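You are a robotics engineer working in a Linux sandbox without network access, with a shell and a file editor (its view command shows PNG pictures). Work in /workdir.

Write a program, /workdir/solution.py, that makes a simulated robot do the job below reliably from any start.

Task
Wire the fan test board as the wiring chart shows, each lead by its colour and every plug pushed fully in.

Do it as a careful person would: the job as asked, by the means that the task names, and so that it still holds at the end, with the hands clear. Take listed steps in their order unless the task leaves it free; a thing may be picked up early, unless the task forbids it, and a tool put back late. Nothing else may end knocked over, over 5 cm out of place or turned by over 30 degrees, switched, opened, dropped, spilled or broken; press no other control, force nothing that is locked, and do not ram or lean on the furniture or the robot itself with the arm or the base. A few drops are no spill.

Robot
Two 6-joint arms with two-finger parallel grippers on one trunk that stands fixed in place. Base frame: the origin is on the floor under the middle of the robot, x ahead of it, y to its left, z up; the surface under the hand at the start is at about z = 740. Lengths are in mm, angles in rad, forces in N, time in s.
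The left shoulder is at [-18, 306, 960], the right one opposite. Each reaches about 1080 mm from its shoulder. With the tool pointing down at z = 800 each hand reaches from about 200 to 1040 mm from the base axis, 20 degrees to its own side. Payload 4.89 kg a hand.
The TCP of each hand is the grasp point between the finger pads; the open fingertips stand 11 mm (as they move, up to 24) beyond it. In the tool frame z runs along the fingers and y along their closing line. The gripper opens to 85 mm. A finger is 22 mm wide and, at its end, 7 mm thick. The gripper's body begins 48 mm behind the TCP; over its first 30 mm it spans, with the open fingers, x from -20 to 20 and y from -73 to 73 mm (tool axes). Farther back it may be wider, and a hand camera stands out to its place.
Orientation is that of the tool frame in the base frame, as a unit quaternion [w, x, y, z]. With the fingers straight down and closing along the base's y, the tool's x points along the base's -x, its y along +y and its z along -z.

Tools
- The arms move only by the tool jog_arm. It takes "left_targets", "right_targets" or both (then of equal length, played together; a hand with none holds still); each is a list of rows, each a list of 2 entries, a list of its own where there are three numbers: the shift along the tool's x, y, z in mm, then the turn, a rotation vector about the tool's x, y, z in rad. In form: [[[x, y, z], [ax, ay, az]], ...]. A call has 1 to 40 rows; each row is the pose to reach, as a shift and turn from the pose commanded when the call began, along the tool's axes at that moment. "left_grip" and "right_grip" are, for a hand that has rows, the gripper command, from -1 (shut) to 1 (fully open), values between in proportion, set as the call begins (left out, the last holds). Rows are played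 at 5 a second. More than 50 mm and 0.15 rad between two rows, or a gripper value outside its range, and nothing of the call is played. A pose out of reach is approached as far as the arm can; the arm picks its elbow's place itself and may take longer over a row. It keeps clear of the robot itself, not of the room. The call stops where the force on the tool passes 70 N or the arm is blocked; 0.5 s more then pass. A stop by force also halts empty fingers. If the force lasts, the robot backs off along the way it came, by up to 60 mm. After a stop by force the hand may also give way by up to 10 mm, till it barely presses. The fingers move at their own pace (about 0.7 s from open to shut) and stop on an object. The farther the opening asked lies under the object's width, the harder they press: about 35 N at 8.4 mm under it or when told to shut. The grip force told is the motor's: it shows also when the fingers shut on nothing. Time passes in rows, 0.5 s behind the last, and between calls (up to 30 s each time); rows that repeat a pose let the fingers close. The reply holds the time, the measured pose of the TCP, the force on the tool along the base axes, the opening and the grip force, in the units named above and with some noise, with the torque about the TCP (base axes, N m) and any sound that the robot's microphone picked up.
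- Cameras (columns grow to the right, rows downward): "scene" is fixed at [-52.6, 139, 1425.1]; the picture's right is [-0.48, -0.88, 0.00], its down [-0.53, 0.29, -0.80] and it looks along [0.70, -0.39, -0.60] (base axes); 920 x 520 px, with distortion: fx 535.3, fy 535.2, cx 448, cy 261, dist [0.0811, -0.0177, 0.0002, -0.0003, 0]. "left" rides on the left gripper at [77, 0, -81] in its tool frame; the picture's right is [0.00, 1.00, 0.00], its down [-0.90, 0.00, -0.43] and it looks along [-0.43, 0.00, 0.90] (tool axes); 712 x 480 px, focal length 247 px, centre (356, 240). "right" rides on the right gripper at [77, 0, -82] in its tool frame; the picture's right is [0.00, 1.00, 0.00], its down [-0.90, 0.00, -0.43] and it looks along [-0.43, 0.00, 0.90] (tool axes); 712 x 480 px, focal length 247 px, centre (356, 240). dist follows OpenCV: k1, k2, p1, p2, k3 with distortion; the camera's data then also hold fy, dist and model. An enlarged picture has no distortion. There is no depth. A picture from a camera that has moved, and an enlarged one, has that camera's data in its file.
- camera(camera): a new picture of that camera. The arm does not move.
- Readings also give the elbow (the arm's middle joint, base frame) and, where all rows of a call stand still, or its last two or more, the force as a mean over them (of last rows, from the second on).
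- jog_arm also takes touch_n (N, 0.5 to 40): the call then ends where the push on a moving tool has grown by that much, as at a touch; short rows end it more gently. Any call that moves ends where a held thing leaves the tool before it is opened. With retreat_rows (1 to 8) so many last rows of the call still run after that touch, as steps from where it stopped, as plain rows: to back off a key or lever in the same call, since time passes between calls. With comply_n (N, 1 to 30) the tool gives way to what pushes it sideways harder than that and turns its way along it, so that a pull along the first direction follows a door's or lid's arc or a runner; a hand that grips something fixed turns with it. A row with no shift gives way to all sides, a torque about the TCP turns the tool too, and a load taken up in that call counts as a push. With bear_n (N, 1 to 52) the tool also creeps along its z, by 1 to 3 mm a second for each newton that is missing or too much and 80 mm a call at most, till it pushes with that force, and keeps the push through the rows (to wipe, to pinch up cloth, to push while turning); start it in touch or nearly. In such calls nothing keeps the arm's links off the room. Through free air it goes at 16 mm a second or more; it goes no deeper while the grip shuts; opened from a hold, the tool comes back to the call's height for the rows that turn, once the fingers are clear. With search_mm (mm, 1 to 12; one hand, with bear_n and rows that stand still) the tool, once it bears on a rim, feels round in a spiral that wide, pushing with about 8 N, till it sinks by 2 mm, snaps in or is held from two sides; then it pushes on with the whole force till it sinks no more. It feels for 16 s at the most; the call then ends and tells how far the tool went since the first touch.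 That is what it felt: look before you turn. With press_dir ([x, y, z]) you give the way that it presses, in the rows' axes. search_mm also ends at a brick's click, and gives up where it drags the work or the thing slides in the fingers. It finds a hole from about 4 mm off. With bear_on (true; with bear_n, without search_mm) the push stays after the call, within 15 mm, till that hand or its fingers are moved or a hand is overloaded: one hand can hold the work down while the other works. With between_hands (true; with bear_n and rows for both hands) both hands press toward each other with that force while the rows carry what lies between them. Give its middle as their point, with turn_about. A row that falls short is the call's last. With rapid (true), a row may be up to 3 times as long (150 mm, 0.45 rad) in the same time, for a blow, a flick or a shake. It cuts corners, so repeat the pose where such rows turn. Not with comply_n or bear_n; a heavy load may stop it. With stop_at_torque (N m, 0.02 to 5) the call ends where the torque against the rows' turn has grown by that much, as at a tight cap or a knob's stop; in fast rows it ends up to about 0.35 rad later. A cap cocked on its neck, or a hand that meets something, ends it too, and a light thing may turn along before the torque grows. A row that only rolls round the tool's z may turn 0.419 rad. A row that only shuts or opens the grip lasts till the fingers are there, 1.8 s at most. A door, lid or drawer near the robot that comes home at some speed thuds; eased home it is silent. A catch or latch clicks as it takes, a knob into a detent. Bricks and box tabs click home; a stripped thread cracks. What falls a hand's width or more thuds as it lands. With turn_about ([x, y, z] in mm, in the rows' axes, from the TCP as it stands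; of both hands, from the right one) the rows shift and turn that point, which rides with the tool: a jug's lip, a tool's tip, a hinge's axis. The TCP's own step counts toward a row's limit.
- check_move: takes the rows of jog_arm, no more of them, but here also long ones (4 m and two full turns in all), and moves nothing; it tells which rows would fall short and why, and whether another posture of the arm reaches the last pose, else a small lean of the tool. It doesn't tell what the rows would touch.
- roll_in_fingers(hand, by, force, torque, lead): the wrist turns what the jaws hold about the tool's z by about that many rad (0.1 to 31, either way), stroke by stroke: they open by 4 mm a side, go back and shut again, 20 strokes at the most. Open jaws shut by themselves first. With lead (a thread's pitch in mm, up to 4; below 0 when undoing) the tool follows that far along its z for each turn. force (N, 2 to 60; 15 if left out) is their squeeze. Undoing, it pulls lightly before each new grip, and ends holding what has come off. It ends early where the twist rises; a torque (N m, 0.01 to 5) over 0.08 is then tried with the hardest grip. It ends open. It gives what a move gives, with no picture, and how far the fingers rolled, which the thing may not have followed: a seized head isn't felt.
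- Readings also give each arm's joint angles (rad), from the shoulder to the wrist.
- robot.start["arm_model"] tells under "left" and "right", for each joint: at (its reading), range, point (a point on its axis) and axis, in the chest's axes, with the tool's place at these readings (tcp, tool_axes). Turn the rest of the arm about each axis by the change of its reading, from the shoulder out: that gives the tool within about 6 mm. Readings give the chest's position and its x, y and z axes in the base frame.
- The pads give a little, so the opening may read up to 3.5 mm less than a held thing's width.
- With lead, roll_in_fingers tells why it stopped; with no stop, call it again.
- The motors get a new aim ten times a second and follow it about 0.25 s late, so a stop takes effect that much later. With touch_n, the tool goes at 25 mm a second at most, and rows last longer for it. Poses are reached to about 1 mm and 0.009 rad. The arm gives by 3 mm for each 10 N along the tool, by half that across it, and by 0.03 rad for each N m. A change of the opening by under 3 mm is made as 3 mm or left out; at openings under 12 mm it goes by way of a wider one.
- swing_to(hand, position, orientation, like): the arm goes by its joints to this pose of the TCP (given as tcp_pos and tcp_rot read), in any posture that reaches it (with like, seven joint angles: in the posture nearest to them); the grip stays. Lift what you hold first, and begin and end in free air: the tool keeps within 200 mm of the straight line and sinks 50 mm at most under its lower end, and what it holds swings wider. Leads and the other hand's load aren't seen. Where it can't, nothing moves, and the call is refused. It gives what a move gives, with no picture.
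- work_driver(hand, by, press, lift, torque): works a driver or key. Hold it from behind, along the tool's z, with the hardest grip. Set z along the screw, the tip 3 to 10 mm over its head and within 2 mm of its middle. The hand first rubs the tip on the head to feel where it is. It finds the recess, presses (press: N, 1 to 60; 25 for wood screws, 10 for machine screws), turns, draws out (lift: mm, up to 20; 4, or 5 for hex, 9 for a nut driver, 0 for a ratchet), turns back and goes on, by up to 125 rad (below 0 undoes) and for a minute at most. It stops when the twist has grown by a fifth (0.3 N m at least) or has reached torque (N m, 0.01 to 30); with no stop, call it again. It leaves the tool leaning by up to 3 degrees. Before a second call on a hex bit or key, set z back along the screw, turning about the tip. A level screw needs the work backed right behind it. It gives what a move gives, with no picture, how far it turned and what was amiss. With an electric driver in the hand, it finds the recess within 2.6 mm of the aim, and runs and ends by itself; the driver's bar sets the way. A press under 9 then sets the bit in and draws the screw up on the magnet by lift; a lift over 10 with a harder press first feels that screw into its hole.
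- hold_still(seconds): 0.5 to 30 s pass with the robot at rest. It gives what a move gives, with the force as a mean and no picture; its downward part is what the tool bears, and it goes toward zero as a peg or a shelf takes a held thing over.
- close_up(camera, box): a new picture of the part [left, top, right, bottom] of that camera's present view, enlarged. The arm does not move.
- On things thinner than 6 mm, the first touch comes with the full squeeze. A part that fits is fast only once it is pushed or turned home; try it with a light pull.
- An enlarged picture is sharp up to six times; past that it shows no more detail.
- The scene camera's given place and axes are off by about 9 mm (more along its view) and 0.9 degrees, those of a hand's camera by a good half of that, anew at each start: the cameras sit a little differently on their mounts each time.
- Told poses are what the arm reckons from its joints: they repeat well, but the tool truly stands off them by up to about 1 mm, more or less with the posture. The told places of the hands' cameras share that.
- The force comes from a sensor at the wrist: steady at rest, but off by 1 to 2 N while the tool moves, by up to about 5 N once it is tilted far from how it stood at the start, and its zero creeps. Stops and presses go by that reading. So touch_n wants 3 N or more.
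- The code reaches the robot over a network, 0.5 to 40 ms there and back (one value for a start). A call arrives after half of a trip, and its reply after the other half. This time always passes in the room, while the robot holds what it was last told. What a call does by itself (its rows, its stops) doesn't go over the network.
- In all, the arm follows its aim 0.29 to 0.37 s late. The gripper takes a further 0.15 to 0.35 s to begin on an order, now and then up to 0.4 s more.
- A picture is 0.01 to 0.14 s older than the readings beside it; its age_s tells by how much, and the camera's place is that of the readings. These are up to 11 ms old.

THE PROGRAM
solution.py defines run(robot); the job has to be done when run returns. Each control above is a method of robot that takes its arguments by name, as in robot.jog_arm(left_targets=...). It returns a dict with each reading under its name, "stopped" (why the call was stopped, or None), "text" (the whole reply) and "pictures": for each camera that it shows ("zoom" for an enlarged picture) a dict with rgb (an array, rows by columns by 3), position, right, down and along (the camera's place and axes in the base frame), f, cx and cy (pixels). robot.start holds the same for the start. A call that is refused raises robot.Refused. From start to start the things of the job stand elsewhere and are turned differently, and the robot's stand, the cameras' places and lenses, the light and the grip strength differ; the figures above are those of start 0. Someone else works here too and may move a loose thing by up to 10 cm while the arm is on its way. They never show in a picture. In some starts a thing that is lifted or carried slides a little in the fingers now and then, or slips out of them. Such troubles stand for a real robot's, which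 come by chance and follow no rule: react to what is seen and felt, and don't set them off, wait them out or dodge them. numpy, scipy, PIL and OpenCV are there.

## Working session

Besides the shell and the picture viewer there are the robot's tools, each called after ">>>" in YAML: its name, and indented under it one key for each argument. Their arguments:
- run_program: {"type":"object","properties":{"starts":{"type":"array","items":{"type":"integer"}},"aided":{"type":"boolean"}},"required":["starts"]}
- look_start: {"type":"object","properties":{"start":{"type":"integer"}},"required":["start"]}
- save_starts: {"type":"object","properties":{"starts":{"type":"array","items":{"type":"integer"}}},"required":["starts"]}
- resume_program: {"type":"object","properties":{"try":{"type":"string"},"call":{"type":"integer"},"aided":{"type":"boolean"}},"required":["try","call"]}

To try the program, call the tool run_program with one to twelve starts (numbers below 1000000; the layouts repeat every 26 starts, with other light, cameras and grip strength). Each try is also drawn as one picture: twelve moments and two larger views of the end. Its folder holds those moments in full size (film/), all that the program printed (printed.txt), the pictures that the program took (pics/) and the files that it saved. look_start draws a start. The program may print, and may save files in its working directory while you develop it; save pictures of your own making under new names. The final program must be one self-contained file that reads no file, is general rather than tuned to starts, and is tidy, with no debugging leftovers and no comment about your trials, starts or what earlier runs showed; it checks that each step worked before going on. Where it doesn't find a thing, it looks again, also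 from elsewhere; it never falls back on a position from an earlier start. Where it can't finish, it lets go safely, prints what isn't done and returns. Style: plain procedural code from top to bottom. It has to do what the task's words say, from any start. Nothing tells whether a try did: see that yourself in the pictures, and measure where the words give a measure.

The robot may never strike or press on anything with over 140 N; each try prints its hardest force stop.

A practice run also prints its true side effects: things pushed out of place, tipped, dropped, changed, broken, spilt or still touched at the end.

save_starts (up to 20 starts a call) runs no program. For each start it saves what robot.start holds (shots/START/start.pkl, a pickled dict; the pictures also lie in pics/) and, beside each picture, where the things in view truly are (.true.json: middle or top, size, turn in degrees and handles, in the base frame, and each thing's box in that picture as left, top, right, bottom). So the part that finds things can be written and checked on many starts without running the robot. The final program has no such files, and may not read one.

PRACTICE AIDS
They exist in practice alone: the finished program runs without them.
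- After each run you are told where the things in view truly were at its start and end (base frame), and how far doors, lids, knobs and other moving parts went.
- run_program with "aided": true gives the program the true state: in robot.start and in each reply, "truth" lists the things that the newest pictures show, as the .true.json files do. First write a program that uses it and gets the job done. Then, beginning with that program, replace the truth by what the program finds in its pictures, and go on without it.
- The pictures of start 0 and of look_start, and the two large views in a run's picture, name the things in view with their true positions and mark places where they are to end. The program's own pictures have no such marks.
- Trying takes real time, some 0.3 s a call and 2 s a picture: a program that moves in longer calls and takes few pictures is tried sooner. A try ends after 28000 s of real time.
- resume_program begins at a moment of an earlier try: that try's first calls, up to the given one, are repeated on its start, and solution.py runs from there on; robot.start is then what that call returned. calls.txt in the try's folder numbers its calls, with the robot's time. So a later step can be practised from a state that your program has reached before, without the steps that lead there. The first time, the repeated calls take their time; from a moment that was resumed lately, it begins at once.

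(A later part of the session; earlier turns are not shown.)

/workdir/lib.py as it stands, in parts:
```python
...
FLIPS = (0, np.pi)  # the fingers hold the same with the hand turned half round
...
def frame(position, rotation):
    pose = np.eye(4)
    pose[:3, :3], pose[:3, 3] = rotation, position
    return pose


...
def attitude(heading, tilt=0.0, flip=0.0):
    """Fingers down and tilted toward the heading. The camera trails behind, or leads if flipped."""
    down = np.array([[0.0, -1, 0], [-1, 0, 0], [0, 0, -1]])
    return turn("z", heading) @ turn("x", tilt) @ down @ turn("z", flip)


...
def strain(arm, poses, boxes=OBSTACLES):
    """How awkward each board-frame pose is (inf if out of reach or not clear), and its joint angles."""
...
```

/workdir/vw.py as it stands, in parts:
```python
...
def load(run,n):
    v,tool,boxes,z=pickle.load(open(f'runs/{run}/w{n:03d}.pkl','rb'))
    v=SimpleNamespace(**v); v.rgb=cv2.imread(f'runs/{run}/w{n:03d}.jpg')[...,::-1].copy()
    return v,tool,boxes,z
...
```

View /workdir/v/w.png

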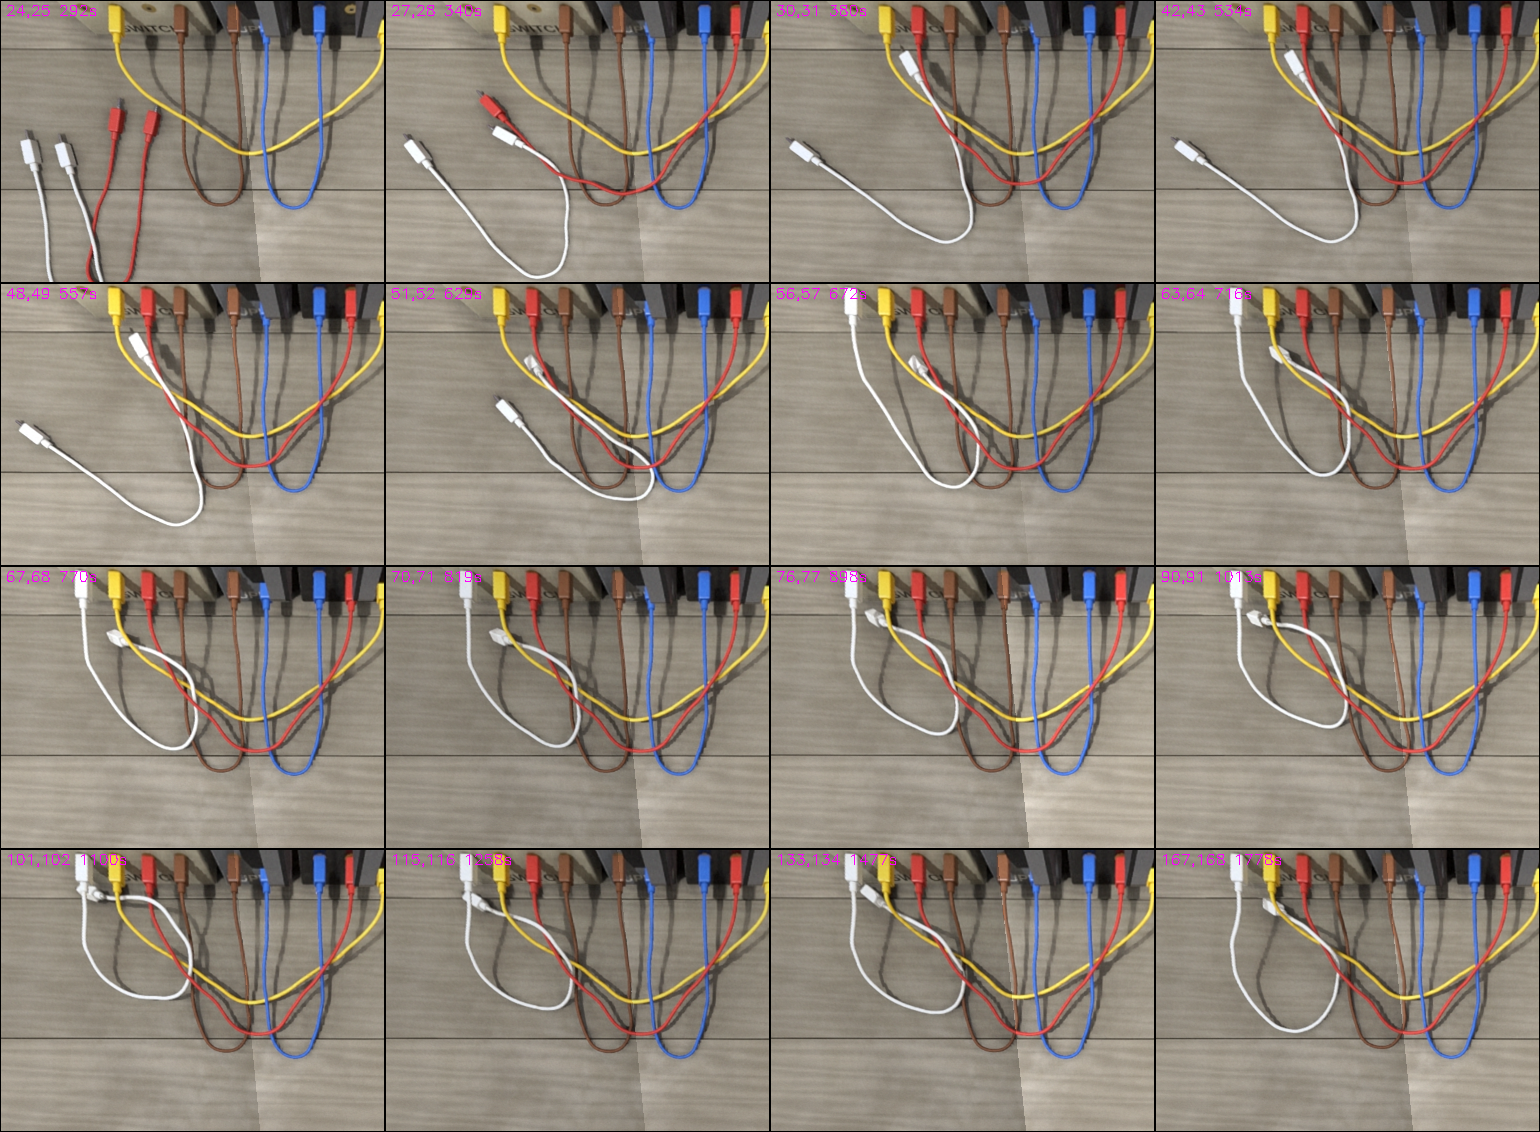

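```bash
cd /workdir && python fp.py 040_start83 4 0.85 -70 380 -300 30 21,22 24,25 30,31 33,34 36,37 39,40 46,47 52,53 55,56 82,83 88,89 97,98 103,104 119,120 145,146 160,161
```

```text
166 166
```

View /workdir/v/w.png

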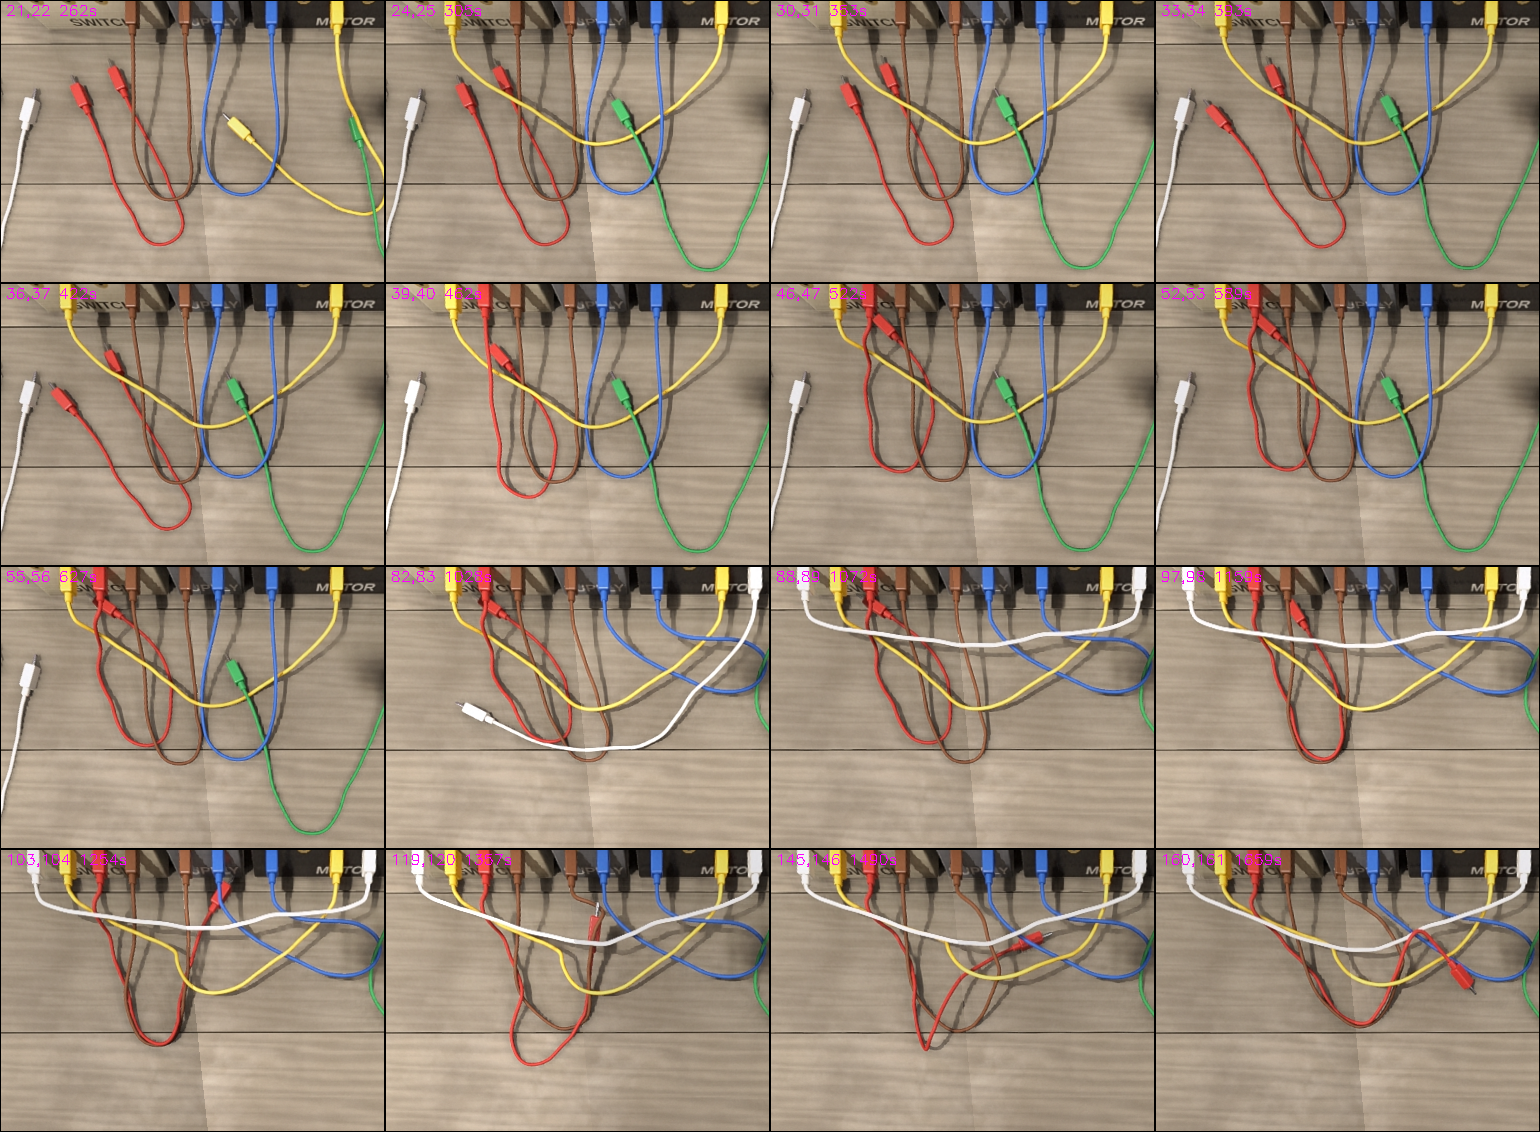

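```bash
cd /workdir && cat > t20.py <<'EOF'
import glob,re,collections,pickle
from lib import *
H=collections.Counter(); H1=collections.Counter()
for f in glob.glob('runs/0[23][2479]_*/log.txt'):
    n=collections.Counter(); seated=collections.Counter(); lays=collections.Counter()
    ev=re.findall(r'(survey|SEATED|SEAT|LAY) (\w+)',open(f).read()); col=None; fresh=False
    for k,a in ev:
        if k=='survey': fresh=True
        elif k in('SEAT','LAY'):
            col=a
            if fresh: n[col]+=1; fresh=False
        else:
            (H if seated[col] else H1)[n[col]]+=1
            if seated[col] and n[col]>3: print(f[5:18],col,n[col])
            seated[col]+=1; n[col]=0
print('first',sorted(H1.items())); print('second',sorted(H.items()))
for run in ('039_start71','039_start81','039_start73','039_start259','039_start202','039_start118'):
    d,_=pickle.load(open(sorted(glob.glob(f'runs/{run}/c0*.pkl'))[0],'rb')); arm=d['arm']
    out=[]
    for u in (0,100,200,300,400,500,600):
        r=[]
        for h in (-np.pi/2,np.pi/2):
            zs=np.arange(200,521,20)
            c=np.min([strain(arm,[frame([u,-270,z],attitude(h,t,f)) for z in zs])[0] for t in (0.22,0.35) for f in FLIPS],0)
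            r.append(int(zs[c<1].max(initial=0)))
        out.append(f'{u}:{r[0]}/{r[1]}')
    print(run,arm.name,' '.join(out))
EOF
python t20.py
```

```text
024_start52/l red 5
024_start59/l white 10
027_start70/l white 4
024_start49/l blue 4
022_start24/l red 8
024_start45/l brown 9
039_start75/l brown 4
027_start71/l red 6
first [(1, 274), (2, 52), (3, 5), (4, 2), (5, 1), (6, 1), (10, 1)]
second [(1, 302), (2, 21), (3, 4), (4, 3), (5, 1), (6, 1), (8, 1), (9, 1), (10, 1)]
039_start71 right 0:0/280 100:0/460 200:340/520 300:480/520 400:520/520 500:520/520 600:520/520
039_start81 right 0:0/420 100:300/520 200:440/520 300:520/520 400:520/520 500:520/520 600:520/520
039_start73 right 0:0/0 100:0/380 200:260/520 300:420/520 400:520/520 500:520/520 600:520/520
039_start259 right 0:0/200 100:0/420 200:300/520 300:440/520 400:520/520 500:520/520 600:520/520
039_start202 left 0:380/520 100:500/520 200:520/520 300:520/520 400:520/520 500:520/520 600:520/0
039_start118 left 0:480/520 100:520/520 200:520/520 300:520/520 400:520/520 500:520/520 600:520/520
```

>>> save_starts:
  starts: [83,85]

```text
shots/83: start.pkl, pics/000_scene.true.json, pics/000_right.true.json, pics/000_left.true.json
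shots/85: start.pkl, pics/000_scene.true.json, pics/000_right.true.json, pics/000_left.true.json
```

```bash
cd /workdir && md5sum solution.py old/solution_040.py && wc -l solution.py src/*.py && diff -r src old/src_040 && echo same
```

```text
630f1065bfe7e2bd06c352e949f6edee  solution.py
630f1065bfe7e2bd06c352e949f6edee  old/solution_040.py
  1672 solution.py
   128 src/a_head.py
   275 src/b_arm.py
   265 src/c_cam.py
   297 src/d_see.py
   565 src/e_act.py
   142 src/f_run.py
    76 src/z_dbg.py
  3420 total
same
```

```bash
cd /workdir && cat src/a_head.py src/b_arm.py
```

```text
"""Wire the fan test board: seven coloured leads, fourteen banana plugs.

Lengths are in mm, angles in rad. Most of the work is done in the board's frame: its origin
lies on the bench under the socket SWITCH 1, u runs along the row of sockets, d into the
boxes and z up. A heading of 0 points at the board.
"""
from itertools import combinations, permutations, product, zip_longest
from types import SimpleNamespace

import cv2
import numpy as np
from scipy.optimize import least_squares
from scipy.spatial.transform import Rotation

# The wiring chart, and each socket's place along the row.
CHART = {
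    "brown": ("SUPPLY L", "SWITCH IN"),
    "blue": ("SUPPLY N", "MOTOR COM"),
    "white": ("SWITCH 1", "MOTOR LOW"),
    "yellow": ("SWITCH 2", "MOTOR MED"),
    "red": ("SWITCH 3", "MOTOR HIGH"),
    "green": ("MOTOR MAIN", "CAPACITOR B"),
    "purple": ("MOTOR AUX", "CAPACITOR A"),
}
SOCKETS = {
    "SWITCH 1": 0, "SWITCH 2": 34, "SWITCH 3": 68, "SWITCH IN": 102,
    "SUPPLY L": 158, "SUPPLY N": 192,
    "MOTOR COM": 248, "MOTOR HIGH": 282, "MOTOR MED": 316,
    "MOTOR LOW": 350, "MOTOR MAIN": 384, "MOTOR AUX": 418,
    "CAPACITOR A": 474, "CAPACITOR B": 508,
}
SOCKET_Z = 52.0
ROW = np.array([[u, 0.0, SOCKET_Z] for u in SOCKETS.values()])
BENCH_Z = 740.0
BENCH_U = (-190, 690)
BENCH_D = (-355, 150)
LID_Z = 82.0
BUTTON = np.array([175.0, 35.0, LID_Z + 4])
WALL_D = 315.0

# What the arms keep clear of, as boxes (u from, to, d from, to, z from, to).
OBSTACLES = np.array([
    [-24, 530, 0, 85, 0, LID_Z],        # the four housings
    [15, 190, 12, 60, 0, 105],          # knob and button
    [295, 420, 2, 68, 0, 150],          # motor
    [468, 514, 20, 50, 0, 118],         # capacitor
    [0, 505, 125, 330, 0, 130],         # the leaning chart, in three steps
    [0, 505, 160, 330, 0, 260],
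    [0, 505, 195, 330, 0, 390],
    [-3000, 3000, WALL_D, 900, -800, 3000],
    [-900, -195, -340, 120, 0, 60],     # other people's things on the bench
], float)

# A plug, measured along its axis from the middle of its square body.
PLUG_WIDTH = 12.0
BODY_HALF = 14.0
PIN_LENGTH = 14.0
PIN_TIP = BODY_HALF + PIN_LENGTH
SLEEVE_END = -23.0
CORD_LENGTH = 385.0

# Tints are log(red / green) + i log(green / blue), less the bench's; hues are angles round white.
WHITE_TINT = -0.07 - 0.1j
HUES = {"red": 5, "brown": 38, "yellow": 82, "green": 148, "blue": 226, "purple": 305}

# The hand: how far its nearly shut fingers reach past the TCP, and their size.
FINGER_REACH = 23.8
FINGER_HALF_WIDTH = 11.0
FINGER_THICKNESS = 7.0
FULL_OPENING = 85.0
PICTURE_SIZE = (712, 480)
HANDS = ("right", "left")

ROUNDS = 3
ATTEMPTS = 10       # moves for one lead in one round
INNER_D = -320      # no cord is taken farther out than this, lest it slide off the bench
CARRY_Z = 88.0      # a carried plug passes over the seated ones
PIN_GAP = 8.0       # between the pin and the board, before the push
TILTS = (0.35, 0.22, 0.5)               # of the fingers on a plug, toward its pin
ROLLS = (0, 0.15, -0.15, 0.3, -0.3)     # a plug may go in rolled, for the sake of reach
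LEANS = (0, 0.25, -0.25)                # and it may be picked up with the hand leaning sideways
FLIPS = (0, np.pi)  # the fingers hold the same with the hand turned half round
PULL_LIMIT = 9.0    # N; a cord that pulls harder than this is caught on something
PUSH_LIMIT = 46.0   # N

# Words in the robot's replies that the operator should hear of.
WARNINGS = {"leant on": "The arm touched something.", "was blocked": "The arm was blocked.",
            "left the tool": "A lead slipped from the fingers."}


# ---------------------------------------------------------------- geometry

def wrap(angle):
    return (angle + np.pi) % (2 * np.pi) - np.pi


def turn(axis, angle):
    return Rotation.from_euler(axis, angle).as_matrix()


def frame(position, rotation):
    pose = np.eye(4)
    pose[:3, :3], pose[:3, 3] = rotation, position
    return pose


def apply(pose, points):
    return np.asarray(points, float) @ pose[:3, :3].T + pose[:3, 3]


def shifted(pose, by):
    return frame(pose[:3, 3] + by, pose[:3, :3])


def forward(heading):
    return np.array([-np.sin(heading), np.cos(heading), 0.0])


def attitude(heading, tilt=0.0, flip=0.0):
    """Fingers down and tilted toward the heading. The camera trails behind, or leads if flipped."""
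    down = np.array([[0.0, -1, 0], [-1, 0, 0], [0, 0, -1]])
    return turn("z", heading) @ turn("x", tilt) @ down @ turn("z", flip)


def board_frame(x, y, z, yaw):
    return frame([x, y, z], turn("z", yaw))


# ---------------------------------------------------------------- the arms' reach

def make_arm(start, name):
    model = start["arm_model"][name]
    moving = [k for k, (low, high) in enumerate(model["range"]) if high > low]
    chest = np.array(start["chest position"], float)
    tool = measured_pose(start, name)
    camera = camera_pose(start["pictures"][name])
    return SimpleNamespace(
        name=name,
        rest=np.array(model["at"])[moving],
        limits=np.array(model["range"])[moving],
        pivots=np.array(model["point"])[moving] + chest,
        axes=np.array(model["axis"])[moving],
        rest_tool=frame(np.array(model["tcp"]) + chest, np.array(model["tool_axes"]).T),
        aim=tool, mount=np.linalg.inv(tool) @ camera, camera_fix=np.eye(4),
        board=None)


def measured_pose(reading, name):
    w, x, y, z = reading[name + "_tcp_rot"]
    return frame(reading[name + "_tcp_pos"], Rotation.from_quat([x, y, z, w]).as_matrix())


def arm_shape(arm, joints):
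    """For rows of joint angles: the joints' pivots and axes, the TCP and the tool's axes."""
    rotation = np.tile(np.eye(3), (len(joints), 1, 1))
    offset = np.zeros((len(joints), 3))
    pivots, axes = [], []
    for pivot, axis, angle in zip(arm.pivots, arm.axes, (joints - arm.rest).T):
        pivots.append(rotation @ pivot + offset)
        axes.append(rotation @ axis)
        rotation = rotation @ Rotation.from_rotvec(angle[:, None] * axis).as_matrix()
        offset = pivots[-1] - rotation @ pivot
    tcp = rotation @ arm.rest_tool[:3, 3] + offset
    return np.stack(pivots, 1), np.stack(axes, 1), tcp, rotation @ arm.rest_tool[:3, :3]


def bearing(arm, poses):
    """The direction from the arm's foot to the TCP, and the hand's yaw, in the base frame."""
    out = poses[..., :2, 3] - arm.pivots[0, :2]
    return np.arctan2(out[..., 1], out[..., 0]), np.arctan2(-poses[..., 1, 0], -poses[..., 0, 0])


def solve_joints(arm, poses):
    """Joint angles for base-frame poses, in the arm's own posture, and which were reached."""
    way, yaw = bearing(arm, poses)
    rest_way, rest_yaw = bearing(arm, arm.rest_tool)
    joints = np.tile(arm.rest, (len(poses), 1))
    joints[:, 0] += (way - rest_way) * arm.axes[0, 2]
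    joints[:, 5] += wrap(yaw - rest_yaw - way + rest_way) * np.sign(arm.axes[5, 2])
    for _ in range(25):
        pivots, axes, tcp, rotation = arm_shape(arm, joints)
        twist = Rotation.from_matrix(poses[:, :3, :3] @ rotation.transpose(0, 2, 1)).as_rotvec()
        error = np.hstack([(poses[:, :3, 3] - tcp) / 400, twist])
        if np.abs(error).max() < 5e-4:
            break
        jacobian = np.concatenate([np.cross(axes, tcp[:, None] - pivots) / 400, axes], 2)
        normal = jacobian @ jacobian.transpose(0, 2, 1) + 1e-4 * np.eye(6)
        step = np.linalg.solve(normal, jacobian @ error[..., None])[..., 0]
        joints += step / np.maximum(1, np.abs(step).max(1, keepdims=True) / 0.4)
        joints[:, 2] = np.maximum(joints[:, 2], 0.1)
    joints[:, 5] = wrap(joints[:, 5])
    inside = (joints > arm.limits[:, 0] + 0.08) & (joints < arm.limits[:, 1] - 0.08)
    return joints, (np.abs(error).max(1) < 2e-3) & inside.all(1)


def hand_spheres(opening=22.0):
    """Spheres (x, y, z, radius) in the tool frame that cover the hand and its camera."""
    pad = opening / 2
    fingers = [[x, side * y, z, r] for side in (-1, 1) for x, y, z, r in (
        (-7.5, pad + 3.5, 20, 3.5), (7.5, pad + 3.5, 20, 3.5), (-7.5, pad + 3.5, 5, 3.5),
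        (0, pad + 7, 5, 7), (0, pad + 7, -8, 9), (-8, pad + 12, -24, 11), (8, pad + 12, -24, 11),
        (0, pad + 28, -40, 17), (0, 50, -62, 20), (0, 20, -62, 20))]
    body = [[0, 0, -105, 40], [0, 0, -150, 40], [0, 0, -195, 42], [0, 0, -242, 58],
            [55, 0, -115, 15], [86, 0, -98, 27]]
    return np.array(fingers + body, float)


def clearance(centres, radii, boxes):
    """The least gap between spheres (..., n, 3) and boxes."""
    centres = centres[..., None, :]
    outside = np.maximum(np.maximum(boxes[:, 0::2] - centres, centres - boxes[:, 1::2]), 0)
    return (np.linalg.norm(outside, axis=-1).min(-1) - radii).min(-1)


def gap_to(arm, poses, joints, boxes):
    """How far the hand and the links keep from the boxes and the bench at each board-frame pose."""
    pivots = apply(np.linalg.inv(arm.board), arm_shape(arm, joints)[0])
    links = np.stack([pivots[:, k] + part * (pivots[:, k + 1] - pivots[:, k])
                      for k in (2, 3, 4) for part in (0.3, 0.6, 0.85, 1)], 1)
    spheres = hand_spheres()
    centres = spheres[:, :3] @ poses[:, :3, :3].transpose(0, 2, 1) + poses[:, None, :3, 3]
    body_height = (centres[..., 2] - spheres[:, 3])[:, spheres[:, 2] < -30].min(1)
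    return np.min([clearance(links, 68.0, boxes), links[..., 2].min(1) - 80,
                   clearance(centres, spheres[:, 3], boxes), body_height - 15], 0)


def strain(arm, poses, boxes=OBSTACLES):
    """How awkward each board-frame pose is (inf if out of reach or not clear), and its joint angles."""
    poses = np.array(poses)
    joints, reached = solve_joints(arm, arm.board @ poses)
    elbow = joints[:, 2]
    wrist_out = np.linalg.norm(arm_shape(arm, joints)[0][:, 5, :2] - arm.pivots[0, :2], axis=1)
    cost = 2 * np.maximum(0.7 - elbow, 0) + np.maximum(380 - wrist_out, 0) / 100
    good = reached & (gap_to(arm, poses, joints, boxes) > 1.5) & (elbow > 0.3) & (wrist_out > 240)
    return np.where(good, cost, np.inf), joints


# ---------------------------------------------------------------- moving

def tool_pose(job):
    """Where the hand is, in the board's frame."""
    return np.linalg.inv(job.arm.board) @ measured_pose(job.reading, job.arm.name)


def tool_force(job):
    return job.arm.board[:3, :3].T @ job.reading[job.arm.name + "_contact_force"]


def opening_of(job):
    return job.reading[job.arm.name + "_opening"]


def line(arm, start, end, step):
    """Base-frame poses from start to end, turning the way round that the wrist allows."""
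    spin = wrap(bearing(arm, end)[1] - bearing(arm, start)[1])
    if abs(spin) > 0.5:
        first, last = solve_joints(arm, np.array([start, end]))[0]
        by_joints = (last - first)[[0, 5]] @ arm.axes[[0, 5], 2]
        spin = by_joints + wrap(spin - by_joints)
    lean = Rotation.from_matrix(start[:3, :3].T @ turn("z", -spin) @ end[:3, :3]).as_rotvec()
    shift = end[:3, 3] - start[:3, 3]
    count = int(max(np.linalg.norm(shift) / step, (abs(spin) + np.linalg.norm(lean)) / 0.14)) + 1
    return [frame(start[:3, 3] + part * shift,
                  turn("z", part * spin) @ start[:3, :3]
                  @ Rotation.from_rotvec(part * lean).as_matrix())
            for part in np.arange(1, count + 1) / count]


def rows_from(start, poses):
    """Poses as the robot's rows. Their turns run on past half a turn."""
    rows, last = [], np.zeros(3)
    for step in np.linalg.inv(start) @ poses:
        twist = Rotation.from_matrix(step[:3, :3]).as_rotvec()
        if twist @ last < -1:
            twist *= 1 - 2 * np.pi / np.linalg.norm(twist)
        rows.append([step[:3, 3].tolist(), twist.tolist()])
        last = twist
    return rows


def path(arm, targets, step):
    poses = [arm.aim]
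    for target in targets:
        poses += line(arm, poses[-1], arm.board @ target, step)
    return poses[1:]


def route(arm, target):
    """Board-frame poses from here to a target, with the joints turning evenly.

    Such a way stays in reach. It is arched as far as is needed to pass over the board and the leads.
    """
    first, last = solve_joints(arm, np.array([arm.aim, arm.board @ target]))[0]
    parts = np.linspace(0, 1, 400)[:, None]
    boxes = np.array([*OBSTACLES, [*BENCH_U, *BENCH_D, 0, 70]])
    ways = []
    for arch in (0, 0.08, 0.16, 0.3):
        joints = first + parts * (last - first) - arch * np.sin(np.pi * parts) * [0, 1, 0, 0, 0, 0]
        poses = np.linalg.inv(arm.board) @ np.array(list(map(frame, *arm_shape(arm, joints)[2:])))
        gaps = gap_to(arm, poses[::7], joints[::7], boxes)
        ways.append((min(gaps.min() + 2 - min(gaps[0], gaps[-1], 25), 0), poses))
        if ways[-1][0] == 0:
            break
    poses = max(ways, key=lambda way: way[0])[1]
    steps = np.linalg.inv(poses[:-1]) @ poses[1:]
    effort = np.cumsum(np.maximum(np.linalg.norm(steps[:, :3, 3], axis=1) / 41,
                                  Rotation.from_matrix(steps[:, :3, :3]).magnitude() / 0.12))
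    return [*poses[np.searchsorted(effort, np.arange(1, effort[-1]))], target]


def move(job, *targets, step=45.0, opening=None, settle=0, **options):
    """Take the hand through board-frame poses. Returns whether it went all the way."""
    arm = job.arm
    poses = path(arm, targets, step) or [arm.aim]
    poses += [poses[-1]] * settle
    if opening is not None:
        options[arm.name + "_grip"] = 2 * opening / FULL_OPENING - 1
    while poses:
        rows = rows_from(arm.aim, poses[:40])
        count = next((k for k, row in enumerate(rows) if np.linalg.norm(row[1]) > 2.8), len(rows))
        try:
            job.reading = job.robot.jog_arm(**{arm.name + "_targets": rows[:count]}, **options)
        except job.robot.Refused:
            return False
        job.snapped |= "snap" in job.reading["text"]
        for words, warning in WARNINGS.items():
            if words in job.reading["text"]:
                print(warning)
        here = measured_pose(job.reading, arm.name)
        if job.reading["stopped"] or "out of reach" in job.reading["text"]:
            arm.aim = here
            return False
        arm.aim, poses = poses[count - 1], poses[count:]
    off = np.linalg.inv(arm.aim) @ here
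    unloaded = np.linalg.norm(tool_force(job)) < 4.5
    if unloaded and (np.linalg.norm(off[:3, 3]) > 1.2 or np.abs(off[:3, :3] - np.eye(3)).max() > 0.01):
        arm.aim = here
    return True


def option(cost, poses, **details):
    """A way of doing something: what it costs and the poses that the hand must take."""
    return SimpleNamespace(cost=cost, poses=poses, **details)


def feasible(job, options):
    """The options that the arm can carry out without winding its wrist round, easiest first."""
    if not options:
        return []
    poses = np.concatenate([choice.poses for choice in options])
    strains, joints = map(np.concatenate, zip(*(strain(job.arm, poses[k:k + 500], in_the_way(job))
                                                for k in range(0, len(poses), 500))))
    starts = np.cumsum([0] + [len(choice.poses) for choice in options[:-1]])
    winding = np.maximum.reduceat(joints[:, 5], starts) - np.minimum.reduceat(joints[:, 5], starts)
    for failed in job.failed:
        strains += np.abs((poses - failed)[:, :3, 2:] / [0.2, 8]).max((1, 2)) < 1
    costs = np.maximum.reduceat(strains, starts) + [choice.cost for choice in options]
    return [SimpleNamespace(**{**vars(options[k]), "cost": costs[k]})
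            for k in np.argsort(costs, kind="stable") if np.isfinite(costs[k]) and winding[k] < 3.5]


def easiest(job, options):
    return next(iter(feasible(job, options)), None)


def confirmed(job, options):
    """The easiest of these options whose whole way the robot too says that it can go."""
    arm = job.arm
    options = feasible(job, options)
    for choice in options[:6] + options[6::10][:6]:
        poses = path(arm, [*route(arm, choice.poses[0]), *choice.poses[1:]], 45)
        rows = rows_from(arm.aim, poses[::-1 - len(poses) // 40][::-1])
        try:
            verdict = job.robot.check_move(**{arm.name + "_targets": rows})["text"]
        except job.robot.Refused:
            continue
        if "every row is in reach" in verdict:
            return choice
    return None


def travel(job, target, *then, **options):
    """Take the empty hand clear of the leads, on to a pose, and from there through further ones."""
    here = np.linalg.inv(job.arm.board) @ job.arm.aim
    if here[2, 3] < 95:
        move(job, shifted(here, [0, 0, 100 - here[2, 3]]))
    return move(job, *route(job.arm, target), *then, settle=1, **options)


def park(job):
    """Lift the hand out of the way, to a spot by its shoulder, keeping the arm well off the wall."""
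    def toward_wall(spot):
        joints = solve_joints(arm, arm.board @ np.array(route(arm, spot)))[0]
        pivots = apply(np.linalg.inv(arm.board), arm_shape(arm, joints)[0])
        return max(pivots[:, 2:, 1].max(), WALL_D - 190)

    arm = job.arm
    x, y, z = arm.pivots[0]
    spots = [np.linalg.inv(arm.board) @ frame([x + 280, y * part, z + 440], attitude(-np.pi / 2))
             for part in (1.0, 0.8, 0.6, 0.4)]
    return travel(job, min(spots, key=toward_wall))
```

```bash
cd /workdir && cat src/f_run.py
```

```text
# ---------------------------------------------------------------- the job

def open_sockets(job, colour):
    return sorted((socket for socket in CHART[colour] if socket not in job.seated), key=SOCKETS.get)


def span(colour):
    return sorted(SOCKETS[socket] for socket in CHART[colour])


def check_row(job, sockets):
    """Look down on these sockets: note which hold their plug, and push home any that stands out."""
    colours = {socket: colour for colour in CHART for socket in CHART[colour]}
    plan = empty_map((-70, 580), (-130, 30), SOCKET_Z)
    standing_out = {}
    for first, last in ((-20, 175), (175, 365), (365, 530)):
        group = [socket for socket in sockets if first < SOCKETS[socket] < last]
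        if group and overlook(job, np.array([(first + last) / 2, -40, SOCKET_Z]), 330, [0], [0]):
            scan(job, plan, (first - 30, last + 30), (-110, 10), OBSTACLES)
            standing_out |= {socket: plug_stands_out(plan, colours[socket], socket) for socket in group}
    for socket, out in standing_out.items():
        if out is None:
            home = socket in job.seated and not looks_empty(job, socket)
        else:
            job.seated.discard(socket)
            home = out < 3 or press_again(job, socket, out)
        job.seated = job.seated | {socket} if home else job.seated - {socket}


def look_for(job, colour):
    """If a loose plug of this lead is missing from the map, look for it from elsewhere."""
    places = [(u, -90) for u in span(colour)] + [(-100, -20), (610, -20), (250, -130), (0, -250),
                                                 (250, -260), (520, -250)]
    ends = [cord[0][0] for cord in loose_cords(job, colour) if cord]
    for at in ends + places[:2 if ends else None]:
        if len(job.bench.plugs[colour]) == len(open_sockets(job, colour)):
            return
        look_closer(job, at, 150)
    if len(job.bench.plugs[colour]) < len(open_sockets(job, colour)):
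        check_row(job, open_sockets(job, colour))


def plugging_options(job, colour):
    """Ways to seat one of this lead's loose plugs.

    The two ends stay uncrossed, and the one goes first that opens the cord's loop on its way:
    that leaves the other end lying where it is.
    """
    sockets = open_sockets(job, colour)
    plugs = sorted(job.bench.plugs[colour], key=lambda plug: plug.at[0])
    options = []
    for (rank, plug), socket in product(enumerate(plugs), sockets):
        extra = 0
        if len(plugs) == 2:
            opened = (SOCKETS[socket] - plugs[1 - rank].at[0]) * (1 if rank else -1)
            extra = 1.5 * (socket != sockets[rank]) + max(210 - opened, (opened - 210) / 3) / 100
        for choice in grip_options(job, colour, plug, socket):
            choice.cost += extra
            options.append(choice)
    return options


def seat_one(job, colour):
    """Take a plug of this lead to its socket. Returns whether it was picked up, or None if none can be."""
    choice = easiest(job, plugging_options(job, colour))
    if choice is None:
        return None
    look_closer(job, along_plug(choice.plug, -25))
    near = [plug for plug in job.bench.plugs[colour] if np.linalg.norm(plug.at - choice.plug.at) < 25]
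    if not near:
        return False
    plug = min(near, key=lambda plug: np.linalg.norm(plug.at - choice.plug.at))
    choice = confirmed(job, grip_options(job, colour, plug, choice.socket))
    return choice and plug_in(job, colour, choice)


def hanging_line(colour):
    """Points along the line, seen from above, in which this lead's cord will hang once it is wired."""
    first, last = span(colour)
    middle = (first + last) / 2
    depth = 65 + np.sqrt(max(137 ** 2 - (middle - first - 25) ** 2, 0))
    corners = [(first, 0), (first + 3, -65), (middle - 20, -depth),
               (middle + 20, -depth), (last - 3, -65), (last, 0)]
    return np.concatenate([np.linspace(a, b, 30) for a, b in zip(corners, corners[1:])])


def hindrance(job, earlier, later):
    """How much it hinders the wiring of one lead that another is wired before it."""
    def gap(place):
        return np.linalg.norm(hanging_line(earlier) - place, axis=1).min()

    covers = sum(np.clip((34 - gap(plug.at)) / 14, 0, 1) for plug in job.bench.plugs[later])
    bars = any(gap([SOCKETS[socket], -50]) < 20 for socket in open_sockets(job, later))
    encloses = span(earlier)[0] < span(later)[0] < span(earlier)[1]
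    interrupts = len(open_sockets(job, later)) < len(open_sockets(job, earlier))
    needs_room = np.ptp(span(earlier)) > CORD_LENGTH * 0.8
    return covers + 3 * bars + 0.15 * encloses + 0.8 * needs_room + 20 * interrupts


def next_lead(job, colours):
    """Which of these leads to go on with: one that hinders the others little and can be picked up."""
    hindrances = {pair: hindrance(job, *pair) for pair in permutations(colours, 2)}
    costs = dict.fromkeys(colours, np.inf)
    for order in permutations(colours):
        costs[order[0]] = min(costs[order[0]], sum(map(hindrances.get, combinations(order, 2))))
    leads = [colour for colour in sorted(costs, key=costs.get) if costs[colour] < min(costs.values()) + 1.5]
    for colour in leads:
        choice = easiest(job, plugging_options(job, colour))
        if choice and choice.trouble < 1.3:
            return colour
    return leads[0]


def wire_leads(job):
    """Seat plug after plug. A lead is laid out anew if it can't be picked up, or after two setbacks."""
    attempts, setbacks = dict.fromkeys(CHART, 0), dict.fromkeys(CHART, 0)
    while colours := [colour for colour in CHART
                      if open_sockets(job, colour) and attempts[colour] < ATTEMPTS]:
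        survey(job)
        colour = next_lead(job, colours)
        look_for(job, colour)
        attempts[colour] += 1 if any(loose_cords(job, colour)) else ATTEMPTS / 2
        picked = seat_one(job, colour) if setbacks[colour] < 2 else None
        setbacks[colour] = setbacks[colour] + 1 if picked is False else 0
        if picked is None and open_sockets(job, colour):
            lay_out(job, colour)


def run(robot):
    job = SimpleNamespace(robot=robot, reading=robot.start, arm=None, bench=None,
                          seated=set(), failed=[], snapped=False)
    if not find_board(job):
        print("Not done: the test board was not found, so no lead is wired.")
        return
    for _ in range(ROUNDS):
        wire_leads(job)
        check_row(job, SOCKETS)
        if len(job.seated) == len(SOCKETS):
            break
    park(job)
    missing = [f"{colour} in {socket}" for colour in CHART for socket in open_sockets(job, colour)]
    print("Not done: no plug " + ", ".join(missing) + "." if missing else "All 14 plugs are seated.")
```

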